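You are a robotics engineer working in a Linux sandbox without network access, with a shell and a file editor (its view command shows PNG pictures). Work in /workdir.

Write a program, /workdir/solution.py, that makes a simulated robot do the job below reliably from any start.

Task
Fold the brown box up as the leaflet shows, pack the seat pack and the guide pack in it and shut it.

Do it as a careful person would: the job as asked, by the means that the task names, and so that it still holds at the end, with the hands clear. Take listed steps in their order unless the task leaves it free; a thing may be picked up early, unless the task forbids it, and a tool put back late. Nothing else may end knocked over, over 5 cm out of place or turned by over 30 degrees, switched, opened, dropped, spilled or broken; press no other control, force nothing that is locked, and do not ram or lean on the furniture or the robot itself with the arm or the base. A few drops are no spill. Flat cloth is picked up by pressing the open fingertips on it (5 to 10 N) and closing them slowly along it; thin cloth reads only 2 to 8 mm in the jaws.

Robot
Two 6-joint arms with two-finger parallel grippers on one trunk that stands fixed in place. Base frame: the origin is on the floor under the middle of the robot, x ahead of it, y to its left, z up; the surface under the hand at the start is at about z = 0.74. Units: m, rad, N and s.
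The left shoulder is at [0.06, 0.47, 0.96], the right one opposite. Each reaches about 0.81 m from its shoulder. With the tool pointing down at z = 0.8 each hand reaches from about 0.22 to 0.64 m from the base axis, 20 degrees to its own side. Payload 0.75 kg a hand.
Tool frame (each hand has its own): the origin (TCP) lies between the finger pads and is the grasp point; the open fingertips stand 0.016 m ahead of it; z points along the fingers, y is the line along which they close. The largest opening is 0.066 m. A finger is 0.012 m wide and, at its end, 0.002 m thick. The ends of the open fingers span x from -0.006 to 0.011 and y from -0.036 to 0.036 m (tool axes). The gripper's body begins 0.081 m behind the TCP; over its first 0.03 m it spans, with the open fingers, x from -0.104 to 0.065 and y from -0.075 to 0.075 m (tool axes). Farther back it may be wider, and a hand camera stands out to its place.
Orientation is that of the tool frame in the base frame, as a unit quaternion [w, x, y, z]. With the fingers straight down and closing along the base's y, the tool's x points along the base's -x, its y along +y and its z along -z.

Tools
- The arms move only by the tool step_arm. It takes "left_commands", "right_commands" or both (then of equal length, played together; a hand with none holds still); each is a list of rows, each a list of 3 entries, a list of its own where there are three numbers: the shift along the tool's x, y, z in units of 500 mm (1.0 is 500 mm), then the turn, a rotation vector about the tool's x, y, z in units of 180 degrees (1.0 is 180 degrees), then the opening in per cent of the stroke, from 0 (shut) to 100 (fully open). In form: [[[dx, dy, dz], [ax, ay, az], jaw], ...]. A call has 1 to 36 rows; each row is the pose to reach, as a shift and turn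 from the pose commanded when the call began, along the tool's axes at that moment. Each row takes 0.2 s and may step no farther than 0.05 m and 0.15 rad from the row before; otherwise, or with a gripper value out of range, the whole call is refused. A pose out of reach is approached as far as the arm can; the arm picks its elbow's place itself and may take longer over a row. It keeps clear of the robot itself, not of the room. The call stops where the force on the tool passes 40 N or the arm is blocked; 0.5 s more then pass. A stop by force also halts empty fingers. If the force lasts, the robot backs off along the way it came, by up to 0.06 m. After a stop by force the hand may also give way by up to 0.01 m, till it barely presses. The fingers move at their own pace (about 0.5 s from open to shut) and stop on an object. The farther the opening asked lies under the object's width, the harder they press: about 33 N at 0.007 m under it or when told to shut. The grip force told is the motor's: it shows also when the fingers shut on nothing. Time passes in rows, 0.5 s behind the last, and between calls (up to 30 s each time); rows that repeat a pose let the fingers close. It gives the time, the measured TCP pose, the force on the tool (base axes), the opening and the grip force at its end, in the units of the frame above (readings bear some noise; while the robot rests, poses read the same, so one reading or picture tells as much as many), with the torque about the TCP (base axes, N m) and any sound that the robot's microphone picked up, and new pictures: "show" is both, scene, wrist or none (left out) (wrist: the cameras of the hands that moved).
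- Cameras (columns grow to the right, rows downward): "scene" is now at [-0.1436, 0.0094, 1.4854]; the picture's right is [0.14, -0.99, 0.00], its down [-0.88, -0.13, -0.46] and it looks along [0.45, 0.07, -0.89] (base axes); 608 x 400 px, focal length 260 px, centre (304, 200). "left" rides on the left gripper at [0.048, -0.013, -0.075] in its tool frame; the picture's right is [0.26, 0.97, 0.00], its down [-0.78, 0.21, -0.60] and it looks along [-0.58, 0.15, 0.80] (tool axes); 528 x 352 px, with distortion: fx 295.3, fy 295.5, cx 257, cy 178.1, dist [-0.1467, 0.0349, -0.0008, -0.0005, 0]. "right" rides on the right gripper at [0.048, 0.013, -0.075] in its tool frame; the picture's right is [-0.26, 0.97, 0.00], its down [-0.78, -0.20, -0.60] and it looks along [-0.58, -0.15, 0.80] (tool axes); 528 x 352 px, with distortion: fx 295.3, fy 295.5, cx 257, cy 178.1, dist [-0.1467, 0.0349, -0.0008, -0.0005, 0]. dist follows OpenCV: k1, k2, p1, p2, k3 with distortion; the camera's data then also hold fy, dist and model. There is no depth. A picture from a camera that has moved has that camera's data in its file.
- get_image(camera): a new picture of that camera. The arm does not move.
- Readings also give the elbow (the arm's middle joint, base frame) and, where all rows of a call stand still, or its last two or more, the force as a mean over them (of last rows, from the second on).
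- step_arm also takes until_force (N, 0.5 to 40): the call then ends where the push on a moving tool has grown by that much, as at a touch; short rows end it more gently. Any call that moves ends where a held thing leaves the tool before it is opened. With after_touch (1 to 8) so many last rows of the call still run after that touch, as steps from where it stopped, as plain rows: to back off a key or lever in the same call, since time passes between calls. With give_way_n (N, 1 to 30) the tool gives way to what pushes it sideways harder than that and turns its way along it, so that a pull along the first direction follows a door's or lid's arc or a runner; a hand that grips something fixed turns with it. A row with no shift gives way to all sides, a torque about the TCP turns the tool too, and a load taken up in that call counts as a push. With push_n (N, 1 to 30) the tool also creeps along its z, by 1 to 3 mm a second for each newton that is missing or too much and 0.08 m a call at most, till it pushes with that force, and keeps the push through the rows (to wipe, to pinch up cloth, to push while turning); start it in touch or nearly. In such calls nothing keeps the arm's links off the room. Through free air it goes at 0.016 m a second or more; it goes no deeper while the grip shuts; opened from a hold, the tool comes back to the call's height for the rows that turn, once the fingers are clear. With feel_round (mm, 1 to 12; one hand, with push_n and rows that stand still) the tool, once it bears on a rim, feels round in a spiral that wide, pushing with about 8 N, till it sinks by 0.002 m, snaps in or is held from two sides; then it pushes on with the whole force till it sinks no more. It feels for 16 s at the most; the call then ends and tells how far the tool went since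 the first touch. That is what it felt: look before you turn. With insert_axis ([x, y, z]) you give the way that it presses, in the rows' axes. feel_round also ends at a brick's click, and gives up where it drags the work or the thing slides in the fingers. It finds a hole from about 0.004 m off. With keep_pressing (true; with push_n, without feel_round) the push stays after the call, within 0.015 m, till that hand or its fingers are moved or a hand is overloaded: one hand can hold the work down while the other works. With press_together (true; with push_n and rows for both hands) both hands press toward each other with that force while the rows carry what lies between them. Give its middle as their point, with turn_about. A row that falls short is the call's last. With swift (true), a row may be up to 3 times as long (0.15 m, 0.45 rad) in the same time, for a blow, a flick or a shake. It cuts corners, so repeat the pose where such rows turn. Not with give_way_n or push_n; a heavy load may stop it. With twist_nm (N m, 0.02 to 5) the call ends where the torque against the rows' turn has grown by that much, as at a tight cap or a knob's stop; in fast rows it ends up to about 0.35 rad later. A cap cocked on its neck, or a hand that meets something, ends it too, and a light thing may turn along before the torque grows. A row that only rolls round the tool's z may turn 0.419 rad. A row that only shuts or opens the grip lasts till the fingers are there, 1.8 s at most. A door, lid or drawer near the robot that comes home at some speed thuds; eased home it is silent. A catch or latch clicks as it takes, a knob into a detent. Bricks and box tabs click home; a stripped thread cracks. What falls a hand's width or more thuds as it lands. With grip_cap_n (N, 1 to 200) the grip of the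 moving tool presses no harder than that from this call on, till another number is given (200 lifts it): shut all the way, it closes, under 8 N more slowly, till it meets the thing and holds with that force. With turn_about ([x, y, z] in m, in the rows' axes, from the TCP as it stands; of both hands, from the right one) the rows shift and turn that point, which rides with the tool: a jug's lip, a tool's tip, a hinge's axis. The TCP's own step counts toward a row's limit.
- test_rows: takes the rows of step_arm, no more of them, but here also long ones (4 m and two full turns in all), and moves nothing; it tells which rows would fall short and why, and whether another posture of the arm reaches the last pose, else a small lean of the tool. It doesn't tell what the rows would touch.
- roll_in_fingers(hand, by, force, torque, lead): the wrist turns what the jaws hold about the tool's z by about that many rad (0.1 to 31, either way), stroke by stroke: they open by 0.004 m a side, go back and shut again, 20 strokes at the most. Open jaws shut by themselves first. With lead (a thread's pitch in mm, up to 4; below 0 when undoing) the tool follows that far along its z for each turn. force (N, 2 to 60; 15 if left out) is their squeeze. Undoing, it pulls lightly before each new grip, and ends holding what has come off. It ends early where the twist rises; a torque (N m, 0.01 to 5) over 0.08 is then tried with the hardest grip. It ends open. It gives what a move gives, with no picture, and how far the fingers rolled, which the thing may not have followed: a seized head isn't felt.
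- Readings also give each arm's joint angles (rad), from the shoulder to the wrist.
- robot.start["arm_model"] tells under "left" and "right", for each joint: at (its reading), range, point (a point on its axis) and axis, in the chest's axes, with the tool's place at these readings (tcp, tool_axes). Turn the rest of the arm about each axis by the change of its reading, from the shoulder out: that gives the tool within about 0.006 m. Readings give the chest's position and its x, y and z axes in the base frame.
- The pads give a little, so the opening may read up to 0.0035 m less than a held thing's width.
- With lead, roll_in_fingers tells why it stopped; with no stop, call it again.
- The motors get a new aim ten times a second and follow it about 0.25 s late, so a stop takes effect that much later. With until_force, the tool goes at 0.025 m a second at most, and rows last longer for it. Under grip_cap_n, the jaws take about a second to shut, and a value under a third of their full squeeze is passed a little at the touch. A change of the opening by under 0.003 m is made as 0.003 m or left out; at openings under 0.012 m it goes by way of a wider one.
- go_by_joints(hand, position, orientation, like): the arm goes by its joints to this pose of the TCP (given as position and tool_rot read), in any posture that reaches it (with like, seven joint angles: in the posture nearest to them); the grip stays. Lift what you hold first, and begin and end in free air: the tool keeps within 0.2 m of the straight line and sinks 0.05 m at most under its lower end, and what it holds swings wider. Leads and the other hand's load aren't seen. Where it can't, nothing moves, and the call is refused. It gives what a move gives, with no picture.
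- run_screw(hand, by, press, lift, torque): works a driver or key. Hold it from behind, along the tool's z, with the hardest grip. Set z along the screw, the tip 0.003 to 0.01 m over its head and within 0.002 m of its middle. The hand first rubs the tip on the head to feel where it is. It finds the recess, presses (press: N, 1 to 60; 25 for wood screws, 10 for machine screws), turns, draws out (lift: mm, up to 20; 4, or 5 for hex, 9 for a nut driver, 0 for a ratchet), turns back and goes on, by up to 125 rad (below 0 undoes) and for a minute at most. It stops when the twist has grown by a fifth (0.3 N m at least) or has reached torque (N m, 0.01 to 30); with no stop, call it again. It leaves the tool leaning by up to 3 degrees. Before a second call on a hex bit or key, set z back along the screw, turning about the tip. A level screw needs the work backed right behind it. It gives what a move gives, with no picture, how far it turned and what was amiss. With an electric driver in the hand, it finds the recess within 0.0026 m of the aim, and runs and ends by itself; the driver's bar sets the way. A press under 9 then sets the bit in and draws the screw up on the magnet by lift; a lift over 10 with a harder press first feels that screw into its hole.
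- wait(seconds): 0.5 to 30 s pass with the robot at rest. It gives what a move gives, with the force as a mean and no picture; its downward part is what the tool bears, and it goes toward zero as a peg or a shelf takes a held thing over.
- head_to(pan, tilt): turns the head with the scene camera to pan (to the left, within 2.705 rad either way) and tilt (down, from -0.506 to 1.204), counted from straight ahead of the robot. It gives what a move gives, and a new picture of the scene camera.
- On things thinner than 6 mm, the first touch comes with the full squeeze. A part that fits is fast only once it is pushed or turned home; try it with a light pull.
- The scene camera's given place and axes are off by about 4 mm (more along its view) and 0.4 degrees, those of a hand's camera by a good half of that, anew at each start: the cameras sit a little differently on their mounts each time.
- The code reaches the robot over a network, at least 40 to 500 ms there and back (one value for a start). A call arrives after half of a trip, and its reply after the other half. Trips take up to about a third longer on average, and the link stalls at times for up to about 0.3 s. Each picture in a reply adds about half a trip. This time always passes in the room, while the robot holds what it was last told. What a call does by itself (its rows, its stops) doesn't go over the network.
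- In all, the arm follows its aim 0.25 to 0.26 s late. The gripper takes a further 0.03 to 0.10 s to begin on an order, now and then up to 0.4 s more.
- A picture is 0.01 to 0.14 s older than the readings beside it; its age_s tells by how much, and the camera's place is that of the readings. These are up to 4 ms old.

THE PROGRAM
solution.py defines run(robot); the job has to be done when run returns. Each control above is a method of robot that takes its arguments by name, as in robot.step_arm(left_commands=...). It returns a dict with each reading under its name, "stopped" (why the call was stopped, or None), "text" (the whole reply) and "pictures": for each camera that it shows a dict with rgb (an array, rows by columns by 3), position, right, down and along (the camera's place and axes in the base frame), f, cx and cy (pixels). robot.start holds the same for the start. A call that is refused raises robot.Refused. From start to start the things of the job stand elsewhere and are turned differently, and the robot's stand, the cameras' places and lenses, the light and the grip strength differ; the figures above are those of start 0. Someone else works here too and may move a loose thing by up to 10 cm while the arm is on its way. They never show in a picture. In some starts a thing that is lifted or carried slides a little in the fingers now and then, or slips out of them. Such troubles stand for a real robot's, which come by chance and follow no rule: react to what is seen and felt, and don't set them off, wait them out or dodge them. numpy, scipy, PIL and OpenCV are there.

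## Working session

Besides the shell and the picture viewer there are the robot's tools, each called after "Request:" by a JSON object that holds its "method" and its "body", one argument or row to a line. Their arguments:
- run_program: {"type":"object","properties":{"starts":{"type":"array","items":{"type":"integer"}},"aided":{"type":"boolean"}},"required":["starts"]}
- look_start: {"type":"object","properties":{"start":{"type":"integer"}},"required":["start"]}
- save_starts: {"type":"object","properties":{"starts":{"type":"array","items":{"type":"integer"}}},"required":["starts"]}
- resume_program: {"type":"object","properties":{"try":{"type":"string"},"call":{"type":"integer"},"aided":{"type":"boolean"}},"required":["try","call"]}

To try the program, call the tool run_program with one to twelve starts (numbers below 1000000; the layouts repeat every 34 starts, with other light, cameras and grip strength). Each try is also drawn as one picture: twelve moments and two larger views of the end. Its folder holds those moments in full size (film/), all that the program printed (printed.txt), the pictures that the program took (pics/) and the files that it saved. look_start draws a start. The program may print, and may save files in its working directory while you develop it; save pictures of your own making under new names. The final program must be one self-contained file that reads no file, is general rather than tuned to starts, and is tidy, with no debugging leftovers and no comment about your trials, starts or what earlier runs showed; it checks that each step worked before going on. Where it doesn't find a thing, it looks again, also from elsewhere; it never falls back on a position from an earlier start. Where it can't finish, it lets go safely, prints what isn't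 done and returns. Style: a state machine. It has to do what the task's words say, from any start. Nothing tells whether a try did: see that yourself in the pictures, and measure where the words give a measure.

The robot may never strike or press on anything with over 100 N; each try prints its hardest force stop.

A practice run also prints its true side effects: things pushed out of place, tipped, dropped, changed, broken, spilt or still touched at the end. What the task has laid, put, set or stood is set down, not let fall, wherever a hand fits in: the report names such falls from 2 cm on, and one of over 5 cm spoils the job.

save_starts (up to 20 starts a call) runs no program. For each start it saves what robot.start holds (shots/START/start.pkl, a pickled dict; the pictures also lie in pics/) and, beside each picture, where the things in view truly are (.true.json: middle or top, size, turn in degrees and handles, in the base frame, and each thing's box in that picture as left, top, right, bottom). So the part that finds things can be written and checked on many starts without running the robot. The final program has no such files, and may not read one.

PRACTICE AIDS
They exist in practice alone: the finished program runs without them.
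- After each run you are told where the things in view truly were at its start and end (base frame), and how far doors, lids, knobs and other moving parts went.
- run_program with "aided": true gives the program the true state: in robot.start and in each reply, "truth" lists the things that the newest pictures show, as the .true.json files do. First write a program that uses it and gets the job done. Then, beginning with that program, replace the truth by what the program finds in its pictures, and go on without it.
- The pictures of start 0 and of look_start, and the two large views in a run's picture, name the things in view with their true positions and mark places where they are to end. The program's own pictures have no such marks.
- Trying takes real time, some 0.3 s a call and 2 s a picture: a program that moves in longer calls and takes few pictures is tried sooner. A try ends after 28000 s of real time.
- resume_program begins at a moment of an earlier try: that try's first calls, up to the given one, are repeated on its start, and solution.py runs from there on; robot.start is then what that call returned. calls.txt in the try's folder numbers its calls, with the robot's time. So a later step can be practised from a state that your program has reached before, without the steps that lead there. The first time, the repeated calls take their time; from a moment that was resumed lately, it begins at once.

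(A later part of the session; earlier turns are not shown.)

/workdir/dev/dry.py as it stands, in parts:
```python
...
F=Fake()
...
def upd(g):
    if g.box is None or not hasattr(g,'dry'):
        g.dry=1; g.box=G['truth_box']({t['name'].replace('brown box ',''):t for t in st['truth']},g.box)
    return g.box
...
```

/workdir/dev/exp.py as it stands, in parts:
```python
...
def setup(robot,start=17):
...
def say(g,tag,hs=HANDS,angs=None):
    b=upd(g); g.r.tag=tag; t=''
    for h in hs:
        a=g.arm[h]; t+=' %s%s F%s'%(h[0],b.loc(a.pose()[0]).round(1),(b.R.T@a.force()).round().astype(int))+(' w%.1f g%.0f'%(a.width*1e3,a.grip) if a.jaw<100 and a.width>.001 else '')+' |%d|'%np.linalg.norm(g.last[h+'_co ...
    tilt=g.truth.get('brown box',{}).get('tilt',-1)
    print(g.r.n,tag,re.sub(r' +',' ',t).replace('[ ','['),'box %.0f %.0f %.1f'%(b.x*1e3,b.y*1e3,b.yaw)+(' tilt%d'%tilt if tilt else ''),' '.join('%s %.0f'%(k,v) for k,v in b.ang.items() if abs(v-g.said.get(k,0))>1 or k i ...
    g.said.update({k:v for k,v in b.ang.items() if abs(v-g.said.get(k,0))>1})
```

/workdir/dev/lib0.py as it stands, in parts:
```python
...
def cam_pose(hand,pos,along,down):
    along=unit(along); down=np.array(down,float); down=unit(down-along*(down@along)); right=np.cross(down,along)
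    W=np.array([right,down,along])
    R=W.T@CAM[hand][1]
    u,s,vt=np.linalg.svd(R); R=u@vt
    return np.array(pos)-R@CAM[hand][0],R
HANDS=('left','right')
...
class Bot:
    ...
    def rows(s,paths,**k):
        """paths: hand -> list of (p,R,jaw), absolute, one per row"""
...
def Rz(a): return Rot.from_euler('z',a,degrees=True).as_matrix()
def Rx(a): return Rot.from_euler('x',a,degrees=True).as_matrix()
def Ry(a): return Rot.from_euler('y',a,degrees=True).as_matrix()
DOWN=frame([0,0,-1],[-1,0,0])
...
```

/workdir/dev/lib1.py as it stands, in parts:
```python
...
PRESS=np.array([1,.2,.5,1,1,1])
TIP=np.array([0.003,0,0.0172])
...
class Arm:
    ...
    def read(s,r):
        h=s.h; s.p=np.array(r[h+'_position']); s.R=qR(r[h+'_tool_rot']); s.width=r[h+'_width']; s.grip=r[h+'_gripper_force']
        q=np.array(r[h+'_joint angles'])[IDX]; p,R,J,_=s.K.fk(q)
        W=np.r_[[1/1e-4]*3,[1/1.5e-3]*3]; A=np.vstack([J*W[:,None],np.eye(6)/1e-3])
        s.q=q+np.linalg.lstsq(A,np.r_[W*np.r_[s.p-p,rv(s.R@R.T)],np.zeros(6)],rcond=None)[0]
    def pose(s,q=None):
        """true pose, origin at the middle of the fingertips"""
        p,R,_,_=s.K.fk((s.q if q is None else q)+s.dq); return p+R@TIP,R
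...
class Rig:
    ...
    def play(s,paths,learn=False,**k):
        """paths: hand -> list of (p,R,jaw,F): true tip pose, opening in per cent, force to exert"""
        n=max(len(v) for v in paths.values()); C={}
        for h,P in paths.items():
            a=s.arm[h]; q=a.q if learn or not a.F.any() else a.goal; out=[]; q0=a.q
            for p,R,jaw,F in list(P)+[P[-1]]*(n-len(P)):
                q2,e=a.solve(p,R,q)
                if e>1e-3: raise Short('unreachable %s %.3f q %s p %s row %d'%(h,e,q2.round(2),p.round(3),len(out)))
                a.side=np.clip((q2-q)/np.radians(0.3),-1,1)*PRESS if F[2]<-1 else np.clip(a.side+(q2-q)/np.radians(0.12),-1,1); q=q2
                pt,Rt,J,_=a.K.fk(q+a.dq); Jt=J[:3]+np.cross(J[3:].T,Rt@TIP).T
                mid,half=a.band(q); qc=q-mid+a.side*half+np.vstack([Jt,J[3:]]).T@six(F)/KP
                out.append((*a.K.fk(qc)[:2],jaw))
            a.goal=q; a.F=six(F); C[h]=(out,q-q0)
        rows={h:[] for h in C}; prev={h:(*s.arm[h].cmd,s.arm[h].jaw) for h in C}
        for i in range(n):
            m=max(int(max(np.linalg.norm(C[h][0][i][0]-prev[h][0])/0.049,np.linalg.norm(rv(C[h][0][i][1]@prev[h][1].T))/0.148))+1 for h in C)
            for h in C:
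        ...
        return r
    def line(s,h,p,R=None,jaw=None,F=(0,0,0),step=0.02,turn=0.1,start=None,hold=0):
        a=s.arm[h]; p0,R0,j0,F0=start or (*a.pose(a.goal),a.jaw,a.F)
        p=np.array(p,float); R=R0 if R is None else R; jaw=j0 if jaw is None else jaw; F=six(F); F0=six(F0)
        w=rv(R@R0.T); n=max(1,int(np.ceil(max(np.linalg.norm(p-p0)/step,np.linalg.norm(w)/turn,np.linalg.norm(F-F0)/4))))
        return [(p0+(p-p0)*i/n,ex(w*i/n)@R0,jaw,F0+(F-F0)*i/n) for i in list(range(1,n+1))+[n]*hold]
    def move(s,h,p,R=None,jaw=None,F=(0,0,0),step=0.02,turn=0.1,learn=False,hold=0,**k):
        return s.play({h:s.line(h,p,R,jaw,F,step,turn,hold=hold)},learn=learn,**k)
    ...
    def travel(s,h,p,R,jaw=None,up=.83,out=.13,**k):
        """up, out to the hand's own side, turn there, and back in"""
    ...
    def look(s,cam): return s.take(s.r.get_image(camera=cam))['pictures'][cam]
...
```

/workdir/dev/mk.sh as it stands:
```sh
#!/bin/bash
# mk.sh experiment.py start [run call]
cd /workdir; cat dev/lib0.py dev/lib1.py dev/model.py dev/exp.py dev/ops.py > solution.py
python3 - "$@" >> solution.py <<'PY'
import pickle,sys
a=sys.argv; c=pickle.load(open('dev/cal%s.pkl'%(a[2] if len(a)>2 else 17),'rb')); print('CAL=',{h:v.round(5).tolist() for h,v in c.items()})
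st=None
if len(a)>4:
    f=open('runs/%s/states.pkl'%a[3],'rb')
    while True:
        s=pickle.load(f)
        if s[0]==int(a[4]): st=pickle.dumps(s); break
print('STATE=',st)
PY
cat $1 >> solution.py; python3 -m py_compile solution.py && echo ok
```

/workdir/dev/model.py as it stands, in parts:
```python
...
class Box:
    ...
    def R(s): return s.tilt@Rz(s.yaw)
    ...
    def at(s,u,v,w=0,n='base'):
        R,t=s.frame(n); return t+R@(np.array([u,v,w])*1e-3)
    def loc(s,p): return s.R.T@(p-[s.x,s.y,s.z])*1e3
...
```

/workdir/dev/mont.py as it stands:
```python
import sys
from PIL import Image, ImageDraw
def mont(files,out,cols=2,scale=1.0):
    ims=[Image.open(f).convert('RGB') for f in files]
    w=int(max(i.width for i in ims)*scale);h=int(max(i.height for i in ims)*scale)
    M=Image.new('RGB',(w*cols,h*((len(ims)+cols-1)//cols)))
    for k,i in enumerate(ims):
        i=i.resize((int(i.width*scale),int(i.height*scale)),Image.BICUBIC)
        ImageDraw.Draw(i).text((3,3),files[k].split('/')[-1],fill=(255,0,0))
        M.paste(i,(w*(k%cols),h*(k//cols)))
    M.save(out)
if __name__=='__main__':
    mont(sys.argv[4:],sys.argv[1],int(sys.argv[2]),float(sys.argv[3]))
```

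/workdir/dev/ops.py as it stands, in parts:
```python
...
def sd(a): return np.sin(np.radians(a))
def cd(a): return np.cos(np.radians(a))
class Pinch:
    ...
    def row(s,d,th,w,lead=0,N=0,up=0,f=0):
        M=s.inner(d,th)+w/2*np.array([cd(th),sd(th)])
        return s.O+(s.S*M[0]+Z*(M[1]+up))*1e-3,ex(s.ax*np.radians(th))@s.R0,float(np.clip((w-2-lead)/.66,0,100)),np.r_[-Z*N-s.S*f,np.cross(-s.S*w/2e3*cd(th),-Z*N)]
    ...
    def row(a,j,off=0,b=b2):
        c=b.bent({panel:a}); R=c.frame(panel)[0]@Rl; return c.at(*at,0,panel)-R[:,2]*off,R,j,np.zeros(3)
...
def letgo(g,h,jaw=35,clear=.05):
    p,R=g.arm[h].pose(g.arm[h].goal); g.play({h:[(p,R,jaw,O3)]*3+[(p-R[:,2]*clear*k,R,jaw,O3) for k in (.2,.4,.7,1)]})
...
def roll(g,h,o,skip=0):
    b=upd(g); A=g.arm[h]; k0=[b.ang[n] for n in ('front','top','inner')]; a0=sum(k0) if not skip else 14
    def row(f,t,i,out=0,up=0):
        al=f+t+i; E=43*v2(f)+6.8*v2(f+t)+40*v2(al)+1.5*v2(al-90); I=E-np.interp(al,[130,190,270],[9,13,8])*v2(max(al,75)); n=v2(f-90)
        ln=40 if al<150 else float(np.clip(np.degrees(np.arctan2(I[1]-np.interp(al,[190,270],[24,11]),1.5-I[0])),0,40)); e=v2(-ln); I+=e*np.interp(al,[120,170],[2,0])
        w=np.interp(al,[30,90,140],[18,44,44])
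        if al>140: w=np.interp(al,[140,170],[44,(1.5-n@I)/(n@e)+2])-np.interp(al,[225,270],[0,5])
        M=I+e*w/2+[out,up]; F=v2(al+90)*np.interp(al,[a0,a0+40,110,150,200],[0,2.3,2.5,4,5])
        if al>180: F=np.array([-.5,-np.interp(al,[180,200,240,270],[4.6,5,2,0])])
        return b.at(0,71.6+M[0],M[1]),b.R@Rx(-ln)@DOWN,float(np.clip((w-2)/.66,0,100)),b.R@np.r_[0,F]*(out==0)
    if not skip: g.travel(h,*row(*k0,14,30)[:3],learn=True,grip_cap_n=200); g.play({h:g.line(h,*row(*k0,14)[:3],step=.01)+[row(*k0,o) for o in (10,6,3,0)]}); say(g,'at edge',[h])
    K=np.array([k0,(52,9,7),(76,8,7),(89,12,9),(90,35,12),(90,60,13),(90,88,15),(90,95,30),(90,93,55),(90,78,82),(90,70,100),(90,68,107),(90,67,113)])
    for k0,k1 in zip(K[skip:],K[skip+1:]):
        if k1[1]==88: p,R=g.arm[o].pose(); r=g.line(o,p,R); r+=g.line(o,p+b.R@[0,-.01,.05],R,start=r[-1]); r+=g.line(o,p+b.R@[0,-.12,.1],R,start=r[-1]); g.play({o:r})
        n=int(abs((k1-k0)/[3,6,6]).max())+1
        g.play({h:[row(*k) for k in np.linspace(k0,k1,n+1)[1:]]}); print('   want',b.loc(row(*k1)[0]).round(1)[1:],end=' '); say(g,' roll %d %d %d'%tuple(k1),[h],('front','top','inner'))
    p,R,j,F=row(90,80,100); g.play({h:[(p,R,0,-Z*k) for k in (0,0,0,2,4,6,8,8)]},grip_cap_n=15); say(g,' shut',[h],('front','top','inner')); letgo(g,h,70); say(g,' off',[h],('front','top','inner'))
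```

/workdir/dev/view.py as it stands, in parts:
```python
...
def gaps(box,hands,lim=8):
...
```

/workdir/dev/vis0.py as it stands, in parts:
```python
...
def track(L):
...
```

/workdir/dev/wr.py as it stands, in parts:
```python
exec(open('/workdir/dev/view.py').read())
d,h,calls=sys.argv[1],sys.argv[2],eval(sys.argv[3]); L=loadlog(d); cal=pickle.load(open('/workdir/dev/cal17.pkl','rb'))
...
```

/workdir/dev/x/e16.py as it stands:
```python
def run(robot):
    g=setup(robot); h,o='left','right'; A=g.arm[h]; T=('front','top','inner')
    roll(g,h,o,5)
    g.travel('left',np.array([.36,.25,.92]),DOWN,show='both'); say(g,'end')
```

```bash
cd /workdir; cat $(ls -dt runs/*/ | head -1)out.txt
```

```text
   want [56.5 30.7] 147  roll 90 88 15  l[0.4 55.7 35.2] F[-1 0 -5] w37.4 g1 |16| box 388 -49 1.5 front 88 top 79 inner 13 side+ 87 fear+ 96 bear+ 87 side- 87 fear- 87 bear- 88
   want [57.8 23.4] 148  roll 90 95 30  l[0.3 55.5 29.3] F[-1 1 -2] w33.9 g1 |20| box 388 -49 1.5 front 90 top 95 inner 12 side+ 90 fear+ 94 side- 90
   want [60.6 17.1] 149  roll 90 93 55  l[0. 58.3 26.6] F[0 1 0] w25.9 g8 |26| box 388 -50 1.1 front 90 top 98 inner 26
   want [62.7 15.2] 150  roll 90 78 82  l[0.4 62.3 24.2] F[1 -1 -5] w18.4 g6 |20| box 389 -54 0.7 front 91 top 98 inner 48 fear+ 92
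   want [64.8 13.8] 151  roll 90 70 100  l[0.4 64.6 23.6] F[2 -3 -6] w15.0 g14 |22| box 389 -54 0.7 tilt1 front 88 top 97 inner 60 fear+ 90
   want [65.9 13.2] 152  roll 90 68 107  l[0.5 64.5 23.5] F[2 -2 -3] w14.6 g29 |20| box 389 -54 0.9 tilt3 front 88 top 97 inner 61
   want [67.  12.7] 153  roll 90 67 113  l[0.7 64.8 23.9] F[2 -3 -3] w14.6 g29 |18| box 390 -54 1.0 tilt8 front 88 top 97 inner 61
154  shut  l[0.6 64.9 22.8] F[0 -1 -13] w15.0 g16 |14| box 392 -51 1.5 front 88 top 97 inner 61
155  off  l[-1.1 66.5 59.7] F[-1 2 2] w46.1 g0 |20| box 390 -41 1.9 front 52 top 56 inner 33 side+ 86 fear+ 88 side- 83
156 end  l[-21.2 294.3 179.2] F[-2 2 3] w46.1 g0 |15| r[-6.4 -142.6 106. ] F[-1 0 -1] |8| box 390 -41 1.9 
```

```bash
cd /workdir; python3 - <<'E'
s=open('dev/lib1.py').read()
s=s.replace("*PRESS if F[2]<-1 else","*PRESS if F[2]<-7 else")
s=s.replace("    def line(s,h,p,R=None,jaw=None,F=(0,0,0)","""    def track(s,h,rows,off,chunk=3,gain=.7,lim=.02,**k):
        '''play the rows a few at a time; off, the lead over them, takes up what the tip lags'''
        for i in range(0,len(rows),chunk):
            P=rows[i:i+chunk]; s.play({h:[(p+off,R,j,F) for p,R,j,F in P]},**k)
            off+=gain*(P[-1][0]-s.arm[h].pose()[0]); off*=min(1,lim/(np.linalg.norm(off)+1e-9))
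    def line(s,h,p,R=None,jaw=None,F=(0,0,0)""",1)
open('dev/lib1.py','w').write(s)
s=open('dev/ops.py').read()
s=s.replace("g.play({h:[row(*k) for k in np.linspace(k0,k1,n+1)[1:]]}); print('   want',b.loc(row(*k1)[0]).round(1)[1:],end=' ')","g.track(h,[row(*k) for k in np.linspace(k0,k1,n+1)[1:]],off,2); print('   want',b.loc(row(*k1)[0]).round(1)[1:],(b.R.T@off*1e3).round()[1:],end=' ')")
s=s.replace("    K=np.array([k0,(52","    off=np.zeros(3); K=np.array([k0,(52").replace("[130,190,270],[9,13,8]","[130,190,230],[8,9,6]").replace("np.interp(al,[190,270],[24,11])","np.interp(al,[190,250],[22,10])")
s=s.replace("g.play({h:[(p,R,0,-Z*k)","g.play({h:[(p+off*.5,R,0,-Z*k)")
open('dev/ops.py','w').write(s)
E
sed -i 's/roll(g,h,o,5)/roll(g,h,o,3)/' dev/x/e16.py
dev/mk.sh dev/x/e16.py 17 036_start17 143;python3 dev/dry.py 036_start17 143 | tail -3
```

```text
ok
   want [63.3 56.4] [ 2. 10.]    want [54.9 41.2] [-0. 15.]    want [54.5 29.2] [-4. 19.]    want [56.  20.7] [-4. 18.]    want [59.6 13.5] [-3. 15.]    want [62.1 11.5] [ 2. -9.]    want [64.5 11.2] [ 1. -7.]    want [65.8 11.1] [  2. -10.]    want [67.  11.1] [  3. -11.] time 32 gaps {}
left lo [ 0.61  0.08  0.97  0.03  0.55 -0.  ] hi [0.93 0.96 1.85 1.07 1.32 1.  ] min|q5| 0.55
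right lo [0.53 0.3  1.63 0.5  0.61 1.62] hi [0.76 0.74 1.93 0.57 0.78 1.84] min|q5| 0.61
```

Request:
{"method": "resume_program", "body": {
  "try": "036_start17",
  "call": 143,
  "aided": true
}}

```text
start 17: the program ran to its end; ended at 516 s after 27 calls; force stops 0; side effects: set box front is still touched; set box inner is still touched; picture: runs/040_start17/film.png
truly, at the start (base frame, m): brown box middle [0.388, 0.015, 0.741], turned 175.0 degrees; seat pack middle [0.349, 0.347, 0.752], turned 72.0 degrees; brown box inside top [0.388, 0.013, 0.743], turned 175.0 degrees; guide pack middle [0.453, 0.274, 0.75], turned -45.0 degrees; brown box right side middle [0.285, 0.024, 0.741], turned to 0.0 degrees (shut 90.0, open 0.0); brown box right back ear middle [0.277, -0.068, 0.741], turned to 0.0 degrees (shut 90.0, open 0.0); brown box back wall middle [0.38, -0.078, 0.741], turned to -0.0 degrees (shut 90.0, open 0.0); brown box right front ear middle [0.293, 0.119, 0.741], turned to -0.0 degrees (shut 90.0, open 0.0); brown box right lid wing middle [0.279, -0.16, 0.741], turned to 0.0 degrees (shut 90.0, open 0.0); brown box front wall middle [0.396, 0.108, 0.741], turned to -0.0 degrees (shut 90.0, open 0.0); brown box lid middle [0.372, -0.166, 0.741], turned to 0.0 degrees (shut 90.0, open 0.0); brown box inner wall middle [0.4, 0.157, 0.741], turned to 0.0 degrees (shut 90.0, open 0.0); brown box wall top middle [0.398, 0.133, 0.741], turned to -0.0 degrees (shut 90.0, open 0.0); brown box left side middle [0.491, 0.006, 0.741], turned to 0.0 degrees (shut 90.0, open 0.0); brown box left back ear middle [0.482, -0.086, 0.741], turned to 0.0 degrees (shut 90.0, open 0.0); brown box left front ear middle [0.498, 0.101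, 0.741], turned to -0.0 degrees (shut 90.0, open 0.0)
truly, at the end (base frame, m): brown box middle [0.358, 0.209, 0.868], turned -180.0 degrees; seat pack middle [0.349, 0.347, 0.752], turned 72.0 degrees; brown box inside top [0.358, 0.206, 0.868], turned -180.0 degrees; brown box inner wall middle [0.357, 0.247, 0.944], turned to 40.7 degrees (shut 90.0, open 0.0); brown box wall top middle [0.357, 0.27, 0.948], turned to 67.7 degrees (shut 90.0, open 0.0); brown box front wall middle [0.358, 0.272, 0.925], turned to 56.7 degrees (shut 90.0, open 0.0); brown box left side middle [0.441, 0.198, 0.887], turned to 86.1 degrees (shut 90.0, open 0.0); brown box right side middle [0.274, 0.198, 0.886], turned to 83.4 degrees (shut 90.0, open 0.0); brown box left back ear middle [0.417, 0.137, 0.854], turned to 86.9 degrees (shut 90.0, open 0.0); brown box right back ear middle [0.298, 0.137, 0.854], turned to 88.1 degrees (shut 90.0, open 0.0); brown box back wall middle [0.358, 0.127, 0.823], turned to 2.4 degrees (shut 90.0, open 0.0); brown box lid flap middle [0.359, -0.028, 0.749], turned to -0.2 degrees (shut 90.0, open 0.0); brown box lid middle [0.358, 0.048, 0.785], turned to 2.4 degrees (shut 90.0, open 0.0); brown box left lid wing middle [0.452, 0.045, 0.784], turned to 0.2 degrees (shut 90.0, open 0.0); brown box right lid wing middle [0.265, 0.045, 0.783], turned to 0.0 degrees (shut 90.0, open 0.0); leaflet middle [0.701, -0.083, 0.873], turned -109.0 degrees
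truly, parts that move: brown box right side turns from 90 (shut) to 0 (open) degrees: 0 at the start, 0 to 91.8 on the way, 83.4 at the end; brown box right back ear turns from 90 (shut) to 0 (open) degrees: 0 at the start, 0 to 88.1 on the way, 88.1 at the end; brown box back wall turns from 90 (shut) to 0 (open) degrees: -0 at the start, -13.1 to 2.4 on the way, 2.4 at the end; brown box right front ear turns from 90 (shut) to 0 (open) degrees: -0 at the start, -0 to -0 on the way, -0 at the end; brown box right lid wing turns from 90 (shut) to 0 (open) degrees: 0 at the start, 0 to 0.1 on the way, 0 at the end; brown box front wall turns from 90 (shut) to 0 (open) degrees: -0 at the start, -0 to 92.3 on the way, 56.7 at the end; brown box lid turns from 90 (shut) to 0 (open) degrees: 0 at the start, -10.1 to 2.4 on the way, 2.4 at the end; brown box inner wall turns from 90 (shut) to 0 (open) degrees: 0 at the start, 0 to 61.7 on the way, 40.7 at the end
```

```bash
cd /workdir; cat $(ls -dt runs/*/ | head -1)out.txt
```

```text
   want [63.3 56.4] [-1.  2.] 145  roll 90 35 12  l[-0.4 63.8 55.3] F[1 -6 -6] w42.9 g0 |17| box 389 -49 1.1 front 92 top 26 inner 12 side+ 84 fear+ 111 bear+ 87 side- 80 fear- 87 bear- 88
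   want [54.9 41.2] [1. 2.] 148  roll 90 60 13  l[-0.1 54.9 42.9] F[1 -4 -4] w46.7 g2 |17| box 389 -50 1.3 front 92 top 49 inner 14 fear+ 110
   want [54.5 29.2] [-2.  4.] 152  roll 90 88 15  l[-0.7 55.3 27.6] F[-1 1 -1] w42.7 g0 |21| box 388 -49 1.3 front 91 top 89 inner 13 side+ 90 fear+ 96 side- 90
   want [56.  20.7] [-1.  3.] 154  roll 90 95 30  l[-0. 53.7 22.3] F[-1 1 -2] w37.0 g0 |22| box 388 -47 1.1 front 91 top 98 inner 18 fear+ 94 side- 92
left left left    want [59.6 13.5] [ 3. -7.] 160  roll 90 93 55  l[0.5 59.5 19.1] F[1 -1 -8] w26.7 g3 |25| box 389 -51 1.3 front 88 top 97 inner 42 fear+ 90 side- 90
   want [62.1 11.5] [  7. -18.] 163  roll 90 78 82  l[1.2 63.4 18.2] F[2 -3 -11] w19.4 g6 |23| box 390 -52 1.1 front 88 top 98 inner 56
   want [64.5 11.2] [  8. -18.] 165  roll 90 70 100  l[1.2 63.6 17.2] F[0 0 -6] w17.0 g24 |24| box 389 -51 1.3 front 88 top 97 inner 61
   want [65.8 11.1] [  8. -18.] 166  roll 90 68 107  l[0.9 63.3 17.7] F[0 0 -6] w17.0 g24 |21| box 388 -50 0.7 tilt1 front 88 top 97 inner 61
   want [67.  11.1] [  8. -18.] 167  roll 90 67 113  l[1.2 63.2 17.9] F[1 0 -7] w17.0 g24 |21| box 388 -50 0.9 tilt2 front 88 top 97 inner 62
168  shut  l[0.8 63.9 18.3] F[1 -3 -20] w17.0 g15 |17| box 391 -47 1.5 front 88 top 96 inner 62
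169  off  l[0.8 57.9 27.6] F[-1 2 3] w46.7 g2 |8| box 389 -34 1.7 tilt9 front 73 top 71 inner 41 back 2 lid 2 side+ 87 fear+ 88 side- 87
170 end  l[2.6 67.5 33. ] F[0 -1 -5] w46.9 g2 |11| r[32.4 -349.9 176.8] F[0 0 -2] |0| box 358 208 -0.1 tilt30 front 57 top 68 side- 83
```

```bash
cd /workdir; cat >> dev/ops.py <<'E'
def peek(g,h,eye,target,down=(0,0,-1)):
    b=upd(g); e=b.at(*eye); p,R=cam_pose(h,e,b.at(*target)-e,b.R@np.array(down,float)); g.travel(h,p+R@TIP,R,100,up=.8); return g.look(h)
E
cat > dev/x/e16.py <<'E'
def run(robot):
    g=setup(robot); h,o='left','right'; A=g.arm[h]; T=('front','top','inner')
    g.look('left'); peek(g,o,(-20,-95,125),(0,45,0),(0,-1,-1))
    p,R=A.pose(); R=upd(g).R@Rx(12)@DOWN
    for up in (0,2,4,6):
        g.move(h,p+Z*up*1e-3,R,0,hold=3,grip_cap_n=200); say(g,'lean in, up %d'%up,[h],T)
    g.look('right')
E
dev/mk.sh dev/x/e16.py 17 040_start17 166;python3 dev/dry.py 040_start17 166 | tail -3
```

```text
ok
time 12 gaps {'r.bigcam/table': (-23.8, 0), 'l.rail/finger+1': (0.0, 5)}
left lo [ 0.92  0.92  0.63 -0.07  1.04  0.98] hi [0.98 1.15 1.12 0.07 1.51 1.06] min|q5| 1.04
right lo [ 0.24  0.28  1.9   0.53  0.78 -0.17] hi [0.58 0.85 2.18 2.14 1.43 1.62] min|q5| 0.78
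```

```bash
cd /workdir; sed -i 's/peek(g,o,(-20,-95,125),(0,45,0),(0,-1,-1))/peek(g,o,(0,-175,150),(0,20,0),(0,1,1))/; s/Rx(12)/Rx(8)/' dev/x/e16.py; dev/mk.sh dev/x/e16.py 17 040_start17 166;python3 dev/dry.py 040_start17 166 | tail -3
```

```text
ok
time 13 gaps {}
left lo [ 0.92  0.92  0.79 -0.04  1.05  0.98] hi [0.96 1.07 1.11 0.07 1.38 1.05] min|q5| 1.05
right lo [ 0.53  0.28  1.75  0.26  0.78 -1.47] hi [0.68 0.44 1.9  0.53 0.86 1.62] min|q5| 0.78
```

Request:
{"method": "resume_program", "body": {
  "try": "040_start17",
  "call": 166,
  "aided": true
}}

```text
start 17: the program ran to its end; ended at 520 s after 8 calls; force stops 0; side effects: set box front is still touched; set box inner is still touched; picture: runs/041_start17/film.png
truly, at the start (base frame, m): brown box middle [0.388, 0.015, 0.741], turned 175.0 degrees; seat pack middle [0.349, 0.347, 0.752], turned 72.0 degrees; brown box inside top [0.388, 0.013, 0.743], turned 175.0 degrees; guide pack middle [0.453, 0.274, 0.75], turned -45.0 degrees; brown box right side middle [0.285, 0.024, 0.741], turned to 0.0 degrees (shut 90.0, open 0.0); brown box right back ear middle [0.277, -0.068, 0.741], turned to 0.0 degrees (shut 90.0, open 0.0); brown box back wall middle [0.38, -0.078, 0.741], turned to -0.0 degrees (shut 90.0, open 0.0); brown box right front ear middle [0.293, 0.119, 0.741], turned to -0.0 degrees (shut 90.0, open 0.0); brown box right lid wing middle [0.279, -0.16, 0.741], turned to 0.0 degrees (shut 90.0, open 0.0); brown box front wall middle [0.396, 0.108, 0.741], turned to -0.0 degrees (shut 90.0, open 0.0); brown box lid middle [0.372, -0.166, 0.741], turned to 0.0 degrees (shut 90.0, open 0.0); brown box inner wall middle [0.4, 0.157, 0.741], turned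 to 0.0 degrees (shut 90.0, open 0.0); brown box wall top middle [0.398, 0.133, 0.741], turned to -0.0 degrees (shut 90.0, open 0.0); brown box left side middle [0.491, 0.006, 0.741], turned to 0.0 degrees (shut 90.0, open 0.0); brown box left back ear middle [0.482, -0.086, 0.741], turned to 0.0 degrees (shut 90.0, open 0.0); brown box left front ear middle [0.498, 0.101, 0.741], turned to -0.0 degrees (shut 90.0, open 0.0)
truly, at the end (base frame, m): brown box middle [0.39, -0.05, 0.747], turned -179.0 degrees; seat pack middle [0.349, 0.347, 0.752], turned 72.0 degrees; brown box inside top [0.39, -0.052, 0.749], turned -179.0 degrees; guide pack middle [0.453, 0.274, 0.75], turned -45.0 degrees; brown box wall top middle [0.388, 0.016, 0.796], turned to 95.0 degrees (shut 90.0, open 0.0); brown box inner wall middle [0.389, 0.006, 0.775], turned to 63.8 degrees (shut 90.0, open 0.0); brown box front wall middle [0.388, 0.02, 0.775], turned to 88.5 degrees (shut 90.0, open 0.0); brown box left side middle [0.471, -0.05, 0.769], turned to 89.9 degrees (shut 90.0, open 0.0); brown box back wall middle [0.391, -0.143, 0.741], turned to 4.7 degrees (shut 90.0, open 0.0); brown box left back ear middle [0.448, -0.12, 0.763], turned to 86.9 degrees (shut 90.0, open 0.0); brown box right back ear middle [0.334, -0.121, 0.763], turned to 88.2 degrees (shut 90.0, open 0.0); brown box right side middle [0.308, -0.053, 0.769], turned to 89.7 degrees (shut 90.0, open 0.0); brown box lid middle [0.393, -0.231, 0.742], turned to 0.0 degrees (shut 90.0, open 0.0); brown box left lid wing middle [0.486, -0.232, 0.742], turned to 0.2 degrees (shut 90.0, open 0.0); brown box right lid wing middle [0.3, -0.235, 0.742], turned to 0.0 degrees (shut 90.0, open 0.0); brown box lid flap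 middle [0.394, -0.314, 0.742], turned to -0.2 degrees (shut 90.0, open 0.0)
truly, parts that move: brown box right side turns from 90 (shut) to 0 (open) degrees: 0 at the start, 0 to 91.8 on the way, 89.7 at the end; brown box right back ear turns from 90 (shut) to 0 (open) degrees: 0 at the start, 0 to 88.4 on the way, 88.2 at the end; brown box back wall turns from 90 (shut) to 0 (open) degrees: -0 at the start, -0.6 to 6.2 on the way, 4.7 at the end; brown box right front ear turns from 90 (shut) to 0 (open) degrees: -0 at the start, -0 to -0 on the way, -0 at the end; brown box right lid wing turns from 90 (shut) to 0 (open) degrees: 0 at the start, 0 to 0 on the way, 0 at the end; brown box front wall turns from 90 (shut) to 0 (open) degrees: -0 at the start, -0 to 92.3 on the way, 88.5 at the end; brown box lid turns from 90 (shut) to 0 (open) degrees: 0 at the start, -0.1 to 0.3 on the way, 0 at the end; brown box inner wall turns from 90 (shut) to 0 (open) degrees: 0 at the start, 0 to 63.8 on the way, 63.8 at the end
```

```bash
cd /workdir; D=$(ls -dt runs/*/ | head -1); cat ${D}out.txt; ls ${D}pics; python3 dev/mont.py /tmp/a.png 2 1.5 ${D}pics/*.png
```

```text
170 lean in, up 0  l[0.3 64.1 18.7] F[0 1 -4] w17.0 g24 |31| box 392 -53 0.7 tilt6 front 88 top 96 inner 63 back 6 side+ 90 fear+ 90 bear+ 87 side- 90 fear- 87 bear- 88
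171 lean in, up 2  l[0.9 64.1 18.8] F[0 1 0] w17.0 g24 |10| box 392 -53 0.9 tilt6 front 88 top 95 inner 63
172 lean in, up 4  l[0.5 64.1 19.4] F[-1 2 -5] w17.3 g25 |20| box 390 -51 1.1 tilt5 front 88 top 95 inner 64 back 5
173 lean in, up 6  l[0.8 64.3 19.6] F[-1 2 -2] w17.3 g25 |2| box 390 -50 1.1 tilt5 front 88 top 95 inner 64
212_left.json
212_left.png
214_right.json
214_right.png
219_right.json
219_right.png
```

View /tmp/a.png

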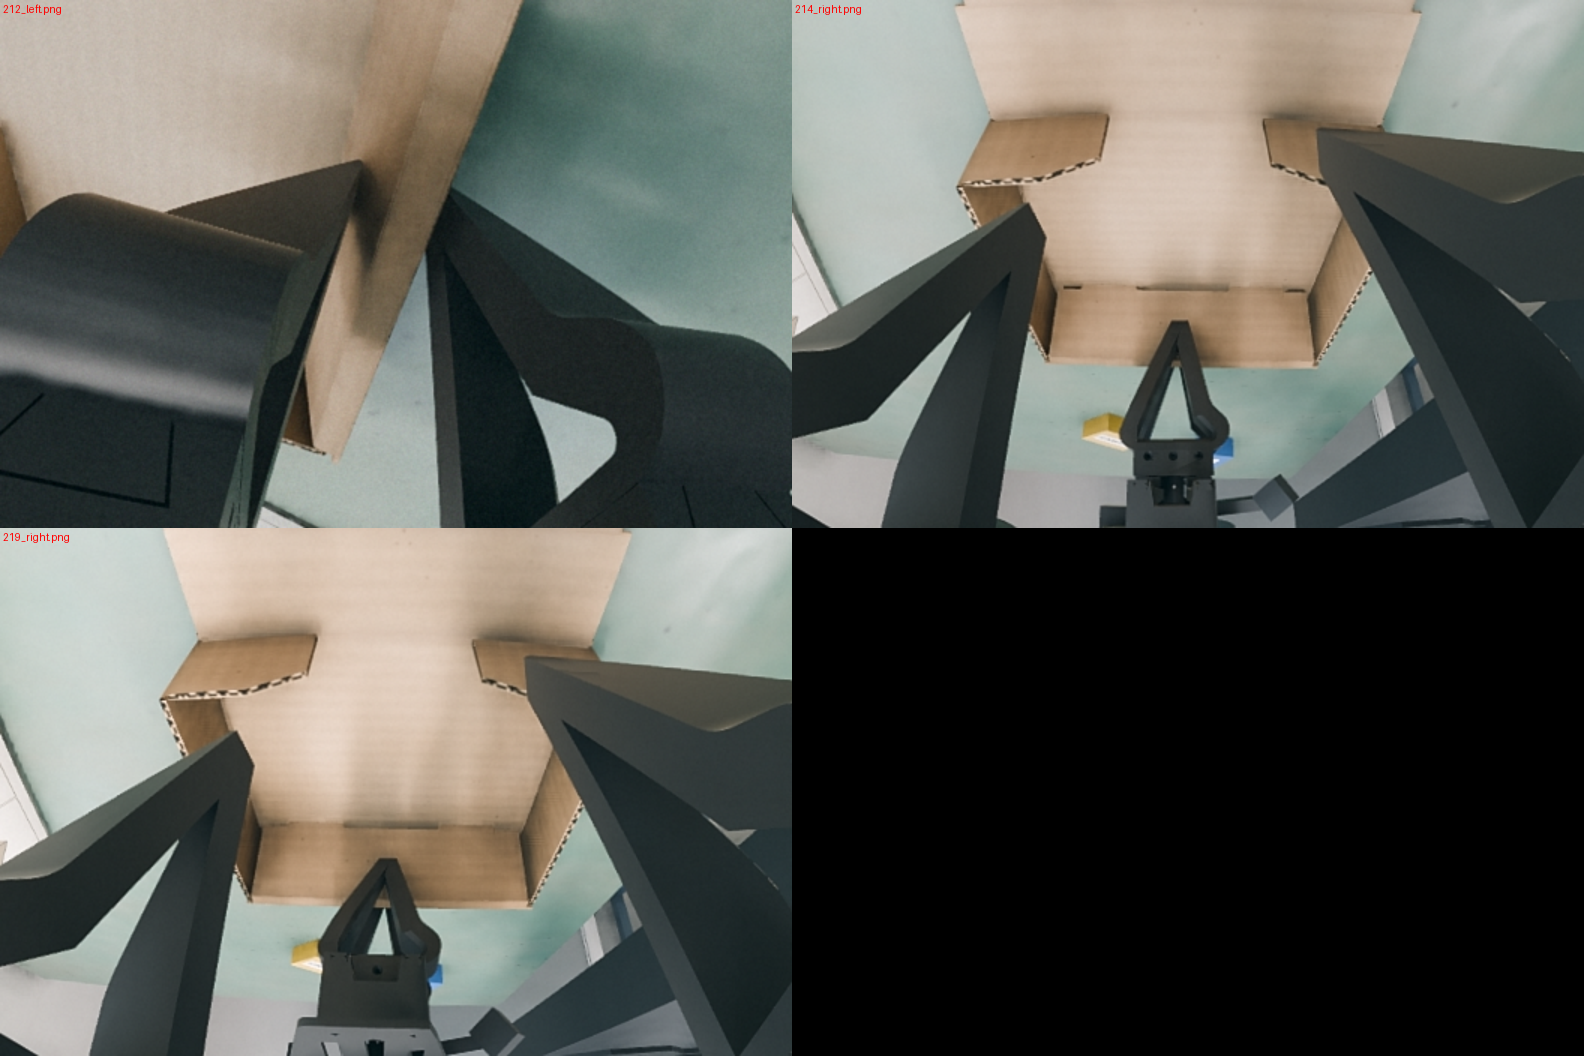

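```bash
cd /workdir; cat > dev/x/e16.py <<'E'
def run(robot):
    g=setup(robot); h,o='left','right'; A=g.arm[h]; T=('front','top','inner')
    p,R=A.pose(); b=upd(g); off=np.zeros(3); z=b.loc(p)[2]; g.move(h,p,R,0,hold=2,grip_cap_n=200); say(g,'relax',[h],T)
    for ln in (3,6,9,12,16,20,25):
        w=A.width*1e3+2; p=b.at(0,73.1-w/2*cd(ln),z+w/2*sd(ln)); R=b.R@Rx(-ln)@DOWN
        g.track(h,[(p,R,0,-Z*1)]*3,off,gain=.4,lim=.006); say(g,'lean %d'%ln,[h],T)
    p,R=A.pose(); g.move(h,p,b.R@DOWN,0,hold=2); say(g,'upright',[h],T)
    letgo(g,h,100); say(g,'off',[h],T)
E
dev/mk.sh dev/x/e16.py 17 040_start17 166
```

```text
ok
```

Request:
{"method": "resume_program", "body": {
  "try": "040_start17",
  "call": 166,
  "aided": true
}}

```text
start 17: the program ran to its end; ended at 521 s after 10 calls; force stops 0; side effects: none; picture: runs/042_start17/film.png
truly, at the start (base frame, m): brown box middle [0.388, 0.015, 0.741], turned 175.0 degrees; seat pack middle [0.349, 0.347, 0.752], turned 72.0 degrees; brown box inside top [0.388, 0.013, 0.743], turned 175.0 degrees; guide pack middle [0.453, 0.274, 0.75], turned -45.0 degrees; brown box right side middle [0.285, 0.024, 0.741], turned to 0.0 degrees (shut 90.0, open 0.0); brown box right back ear middle [0.277, -0.068, 0.741], turned to 0.0 degrees (shut 90.0, open 0.0); brown box back wall middle [0.38, -0.078, 0.741], turned to -0.0 degrees (shut 90.0, open 0.0); brown box right front ear middle [0.293, 0.119, 0.741], turned to -0.0 degrees (shut 90.0, open 0.0); brown box right lid wing middle [0.279, -0.16, 0.741], turned to 0.0 degrees (shut 90.0, open 0.0); brown box front wall middle [0.396, 0.108, 0.741], turned to -0.0 degrees (shut 90.0, open 0.0); brown box lid middle [0.372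, -0.166, 0.741], turned to 0.0 degrees (shut 90.0, open 0.0); brown box inner wall middle [0.4, 0.157, 0.741], turned to 0.0 degrees (shut 90.0, open 0.0); brown box wall top middle [0.398, 0.133, 0.741], turned to -0.0 degrees (shut 90.0, open 0.0); brown box left side middle [0.491, 0.006, 0.741], turned to 0.0 degrees (shut 90.0, open 0.0); brown box left back ear middle [0.482, -0.086, 0.741], turned to 0.0 degrees (shut 90.0, open 0.0); brown box left front ear middle [0.498, 0.101, 0.741], turned to -0.0 degrees (shut 90.0, open 0.0)
truly, at the end (base frame, m): brown box middle [0.39, -0.064, 0.741], turned -179.0 degrees; seat pack middle [0.349, 0.347, 0.752], turned 72.0 degrees; brown box inside top [0.39, -0.065, 0.743], turned -179.0 degrees; guide pack middle [0.453, 0.274, 0.75], turned -45.0 degrees; brown box inner wall middle [0.389, 0.014, 0.794], turned to 36.5 degrees (shut 90.0, open 0.0); brown box wall top middle [0.388, 0.033, 0.779], turned to 56.8 degrees (shut 90.0, open 0.0); brown box front wall middle [0.389, 0.021, 0.759], turned to 52.4 degrees (shut 90.0, open 0.0); brown box back wall middle [0.392, -0.157, 0.742], turned to 0.0 degrees (shut 90.0, open 0.0); brown box right back ear middle [0.331, -0.133, 0.766], turned to 88.2 degrees (shut 90.0, open 0.0); brown box left back ear middle [0.45, -0.132, 0.764], turned to 86.9 degrees (shut 90.0, open 0.0); brown box lid middle [0.393, -0.245, 0.742], turned to 0.0 degrees (shut 90.0, open 0.0); brown box left side middle [0.473, -0.062, 0.763], turned to 86.2 degrees (shut 90.0, open 0.0); brown box right side middle [0.306, -0.065, 0.763], turned to 83.1 degrees (shut 90.0, open 0.0); brown box right lid wing middle [0.3, -0.249, 0.742], turned to 0.1 degrees (shut 90.0, open 0.0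); brown box left lid wing middle [0.486, -0.246, 0.742], turned to 0.4 degrees (shut 90.0, open 0.0); brown box lid flap middle [0.395, -0.328, 0.742], turned to -0.1 degrees (shut 90.0, open 0.0)
truly, parts that move: brown box right side turns from 90 (shut) to 0 (open) degrees: 0 at the start, 0 to 90 on the way, 83.1 at the end; brown box right back ear turns from 90 (shut) to 0 (open) degrees: 0 at the start, 0 to 88.2 on the way, 88.2 at the end; brown box back wall turns from 90 (shut) to 0 (open) degrees: -0 at the start, -0.8 to 3.8 on the way, 0 at the end; brown box right front ear turns from 90 (shut) to 0 (open) degrees: -0 at the start, -0 to -0 on the way, -0 at the end; brown box right lid wing turns from 90 (shut) to 0 (open) degrees: 0 at the start, 0 to 0.1 on the way, 0.1 at the end; brown box front wall turns from 90 (shut) to 0 (open) degrees: -0 at the start, -0 to 88.5 on the way, 52.4 at the end; brown box lid turns from 90 (shut) to 0 (open) degrees: 0 at the start, 0 to 2.9 on the way, 0 at the end; brown box inner wall turns from 90 (shut) to 0 (open) degrees: 0 at the start, 0 to 64.9 on the way, 36.5 at the end
```

```bash
cd /workdir; D=$(ls -dt runs/*/ | head -1); cat ${D}out.txt
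```

```text
167 relax  l[1. 63.3 17.6] F[1 0 0] w17.0 g24 |8| box 391 -54 0.8 tilt2 front 88 top 96 inner 62 side+ 90 fear+ 90 bear+ 87 side- 90 fear- 87 bear- 88
168 lean 3  l[0.9 63.4 17.3] F[1 -2 -9] w17.0 g23 |25| box 390 -51 1.1 tilt5 front 88 top 96 inner 62 back 4
169 lean 6  l[0.9 63.6 25.3] F[2 -3 -8] w16.8 g24 |28| box 389 -51 0.9 front 88 top 96 inner 62 back -1
170 lean 9  l[0.8 63.4 17.9] F[3 -4 -10] w16.8 g23 |26| box 389 -51 0.6 tilt3 front 88 top 96 inner 63
171 lean 12  l[0.9 63.3 18.2] F[2 -1 -5] w16.6 g23 |24| box 388 -52 0.8 tilt6 front 88 top 96 inner 63
172 lean 16  l[0.8 64. 17.8] F[1 -1 -2] w16.6 g23 |23| box 388 -52 0.6 tilt10 front 88 top 95 inner 64
173 lean 20  l[1.6 63.7 18.1] F[3 -3 -5] w16.6 g23 |24| box 388 -52 1.0 tilt13 front 88 top 95 inner 64
174 lean 25  l[1. 64.2 17.9] F[2 0 -3] w16.6 g23 |22| box 387 -52 0.6 tilt18 front 88 top 95 inner 64
175 upright  l[1.1 63.5 17.7] F[-1 2 2] w16.5 g22 |26| box 390 -50 1.1 tilt7 front 88 top 94 inner 65 back 4 lid 3
176 off  l[0.8 75.9 89.5] F[0 0 2] |9| box 390 -64 0.9 front 52 top 57 inner 36 back 0 lid 0 side+ 86 side- 83
```

```bash
cd /workdir; cat > dev/x/e16.py <<'E'
def run(robot):
    g=setup(robot); h,o='left','right'; A=g.arm[h]; T=('front','top','inner'); b=upd(g)
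    R=b.R@Ry(-18)@Rx(42)@Rz(180)@DOWN; p=b.at(-58,66,48.5)
    g.travel(o,p+Z*.012,R,0,learn=True); say(g,'above',[o],T); g.look('right')
    for N in (0,4,8,12,16,20):
        g.move(o,p,R,F=-Z*N,hold=2); say(g,'press %d'%N,HANDS,T)
    for cap in (10,6,3):
        g.move(h,*A.pose(A.goal),0,hold=4,grip_cap_n=cap); say(g,'cap %d'%cap,HANDS,T)
    g.move(h,*A.pose(A.goal),30,hold=4); say(g,'open',HANDS,T)
    g.move(o,p+[0,-.01,.02],R);g.move(o,p+[0,-.1,.06],R); letgo(g,h,100); say(g,'off',[h],T)
E
dev/mk.sh dev/x/e16.py 17 038_start17 154;python3 dev/dry.py 038_start17 154 | tail -3
```

```text
ok
time 27 gaps {'l.cam/finger+1': (0.0, 0), 'l.cam/finger-1': (0.0, 0), 'l.rail/cam': (0.0, 0), 'r.bigcam/plate': (3.9, 13)}
left lo [0.92 0.77 1.01 0.05 1.14 0.98] hi [0.92 0.9  1.05 0.07 1.24 0.99] min|q5| 1.14
right lo [0.52 0.03 1.86 0.49 0.2  1.62] hi [1.   0.62 2.41 2.03 0.86 2.46] min|q5| 0.20
```

```bash
cd /workdir; cat > /tmp/t.py <<'E'
exec(open('/workdir/dev/view.py').read())
b=Box(.388,-.052,1.1,{'front':90,'top':66,'inner':114,'side+':88,'side-':88,'fear+':90,'fear-':90,'bear+':87,'bear-':87})
for ln in (0,8):
  L=(b.at(1,67,25),b.R@Rx(-ln)@DOWN,.0085)
  for u,ry,rx,rz in [(-62,-18,42,180),(-62,-18,42,0),(-62,0,50,90),(-62,-25,40,90),(-62,-30,30,180),(-62,-30,30,135),(-62,-30,30,90),(-62,-30,40,120),(62,0,50,90),(-62,-15,55,0),(-62,0,60,180),(-62,0,60,0)]:
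    R=b.R@Ry(ry)@Rx(rx)@Rz(rz)@DOWN
    print(ln,u,ry,rx,rz,gaps(b,{'left':L,'right':(b.at(u,66,48.5),R,0)},12).replace('l.finger','lf').replace('r.finger','rf').split('/inner')[-1][:0],[x for x in gaps(b,{'left':L,'right':(b.at(u,66,48.5),R,0)},12).split() if 'R.' in x or (x[0]=='r' and 'finger' not in x)])
E
python3 /tmp/t.py
```

```text
0 -62 -18 42 180  ['l.rail/R.cam:0.0', 'l.cam/R.finger-1:0.7', 'r.bigcam/plate:9.9']
0 -62 -18 42 0  ['l.rail/R.bigcam:0.0', 'l.cam/R.finger+1:0.0']
0 -62 0 50 90  ['l.rail/R.rail:0.0', 'l.cam/R.finger+1:8.1', 'l.cam/R.finger-1:4.1']
0 -62 -25 40 90  ['l.rail/R.rail:0.0', 'l.cam/R.finger-1:3.2']
0 -62 -30 30 180  ['l.cam/R.finger-1:11.7', 'r.bigcam/plate:0.0']
0 -62 -30 30 135  ['l.cam/R.finger-1:2.7']
0 -62 -30 30 90  ['l.rail/R.rail:10.1', 'l.cam/R.finger-1:7.6']
0 -62 -30 40 120  ['l.cam/R.finger-1:10.6']
0 62 0 50 90  ['l.finger-1/R.finger+1:6.0', 'l.rail/R.finger+1:0.0', 'l.rail/R.rail:0.0', 'l.rail/R.bigcam:3.0', 'l.rail/R.bracket:12.0', 'l.rail/R.wrist:4.9', 'l.bigcam/R.bigcam:1.9', 'l.wrist/R.bigcam:2.0']
0 -62 -15 55 0  ['l.rail/R.bigcam:0.0', 'l.cam/R.finger+1:7.8', 'r.rail/side-:0.0', 'r.rail/bear-:2.6']
0 -62 0 60 180  ['r.rail/side-:0.0', 'r.rail/bear-:0.0']
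0 -62 0 60 0  ['l.rail/R.rail:5.0', 'l.rail/R.bigcam:5.8', 'r.rail/side-:0.0', 'r.rail/bear-:0.0']
8 -62 -18 42 180  ['l.rail/R.cam:3.6', 'l.cam/R.finger-1:8.5', 'r.bigcam/plate:9.9']
8 -62 -18 42 0  ['l.rail/R.bigcam:0.0', 'l.cam/R.finger+1:6.1']
8 -62 0 50 90  ['l.rail/R.rail:0.0']
8 -62 -25 40 90  ['l.rail/R.rail:4.0', 'l.cam/R.finger-1:6.6']
8 -62 -30 30 180  ['r.bigcam/plate:0.0']
8 -62 -30 30 135  ['l.cam/R.finger-1:11.1']
8 -62 -30 30 90  ['l.cam/R.finger-1:9.6']
8 -62 -30 40 120  []
8 62 0 50 90  ['l.finger-1/R.finger+1:7.8', 'l.rail/R.finger+1:1.3', 'l.rail/R.rail:0.0', 'l.rail/R.bigcam:3.0', 'l.wrist/R.bigcam:9.6']
8 -62 -15 55 0  ['r.rail/side-:0.0', 'r.rail/bear-:2.6']
8 -62 0 60 180  ['r.rail/side-:0.0', 'r.rail/bear-:0.0']
8 -62 0 60 0  ['l.rail/R.rail:5.0', 'r.rail/side-:0.0', 'r.rail/bear-:0.0']
```

```bash
cd /workdir; sed -i 's/Ry(-18)@Rx(42)@Rz(180)@DOWN; p=b.at(-58,66,48.5)/Ry(-30)@Rx(40)@Rz(120)@DOWN; p=b.at(-62,66,49.5)/; s/    g.travel(o,p+Z\*.012,R,0,learn=True)/    g.travel(o,p+[-.02,-.11,.05],R,0,learn=True); g.move(o,p+Z*.012,R,learn=True)/' dev/x/e16.py
dev/mk.sh dev/x/e16.py 17 038_start17 154;python3 dev/dry.py 038_start17 154 | tail -3
```

```text
ok
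time 33 gaps {'l.cam/finger-1': (0.4, 11), 'l.rail/rail': (14.0, 16), 'r.rail/plate': (13.2, 26), 'r.bigcam/plate': (12.0, 19)}
left lo [0.92 0.77 1.01 0.05 1.14 0.98] hi [0.92 0.9  1.05 0.07 1.24 0.99] min|q5| 1.14
right lo [ 0.52 -0.04  1.88 -1.02 -0.3  -1.42] hi [1.08 0.62 2.56 0.54 0.86 1.68] min|q5| 0.00
```

```bash
cd /workdir; sed -i 's/g.move(o,p+Z\*.012,R,learn=True)/g.move(o,p+[-.02,-.03,.012],R); g.move(o,p+[-.004,0,.005],R)/; s/p=b.at(-62,66,49.5)/p=b.at(-66,66,49.5)/' dev/x/e16.py
dev/mk.sh dev/x/e16.py 17 038_start17 154;python3 dev/dry.py 038_start17 154 | tail -3
```

```text
ok
time 34 gaps {'r.rail/plate': (6.5, 11), 'l.cam/finger-1': (6.4, 14), 'r.bigcam/plate': (10.9, 27)}
left lo [0.92 0.77 1.01 0.05 1.14 0.98] hi [0.92 0.9  1.05 0.07 1.24 0.99] min|q5| 1.14
right lo [ 0.52 -0.05  1.88 -0.81 -0.29 -1.46] hi [1.1  0.61 2.57 0.54 0.86 1.68] min|q5| 0.00
```

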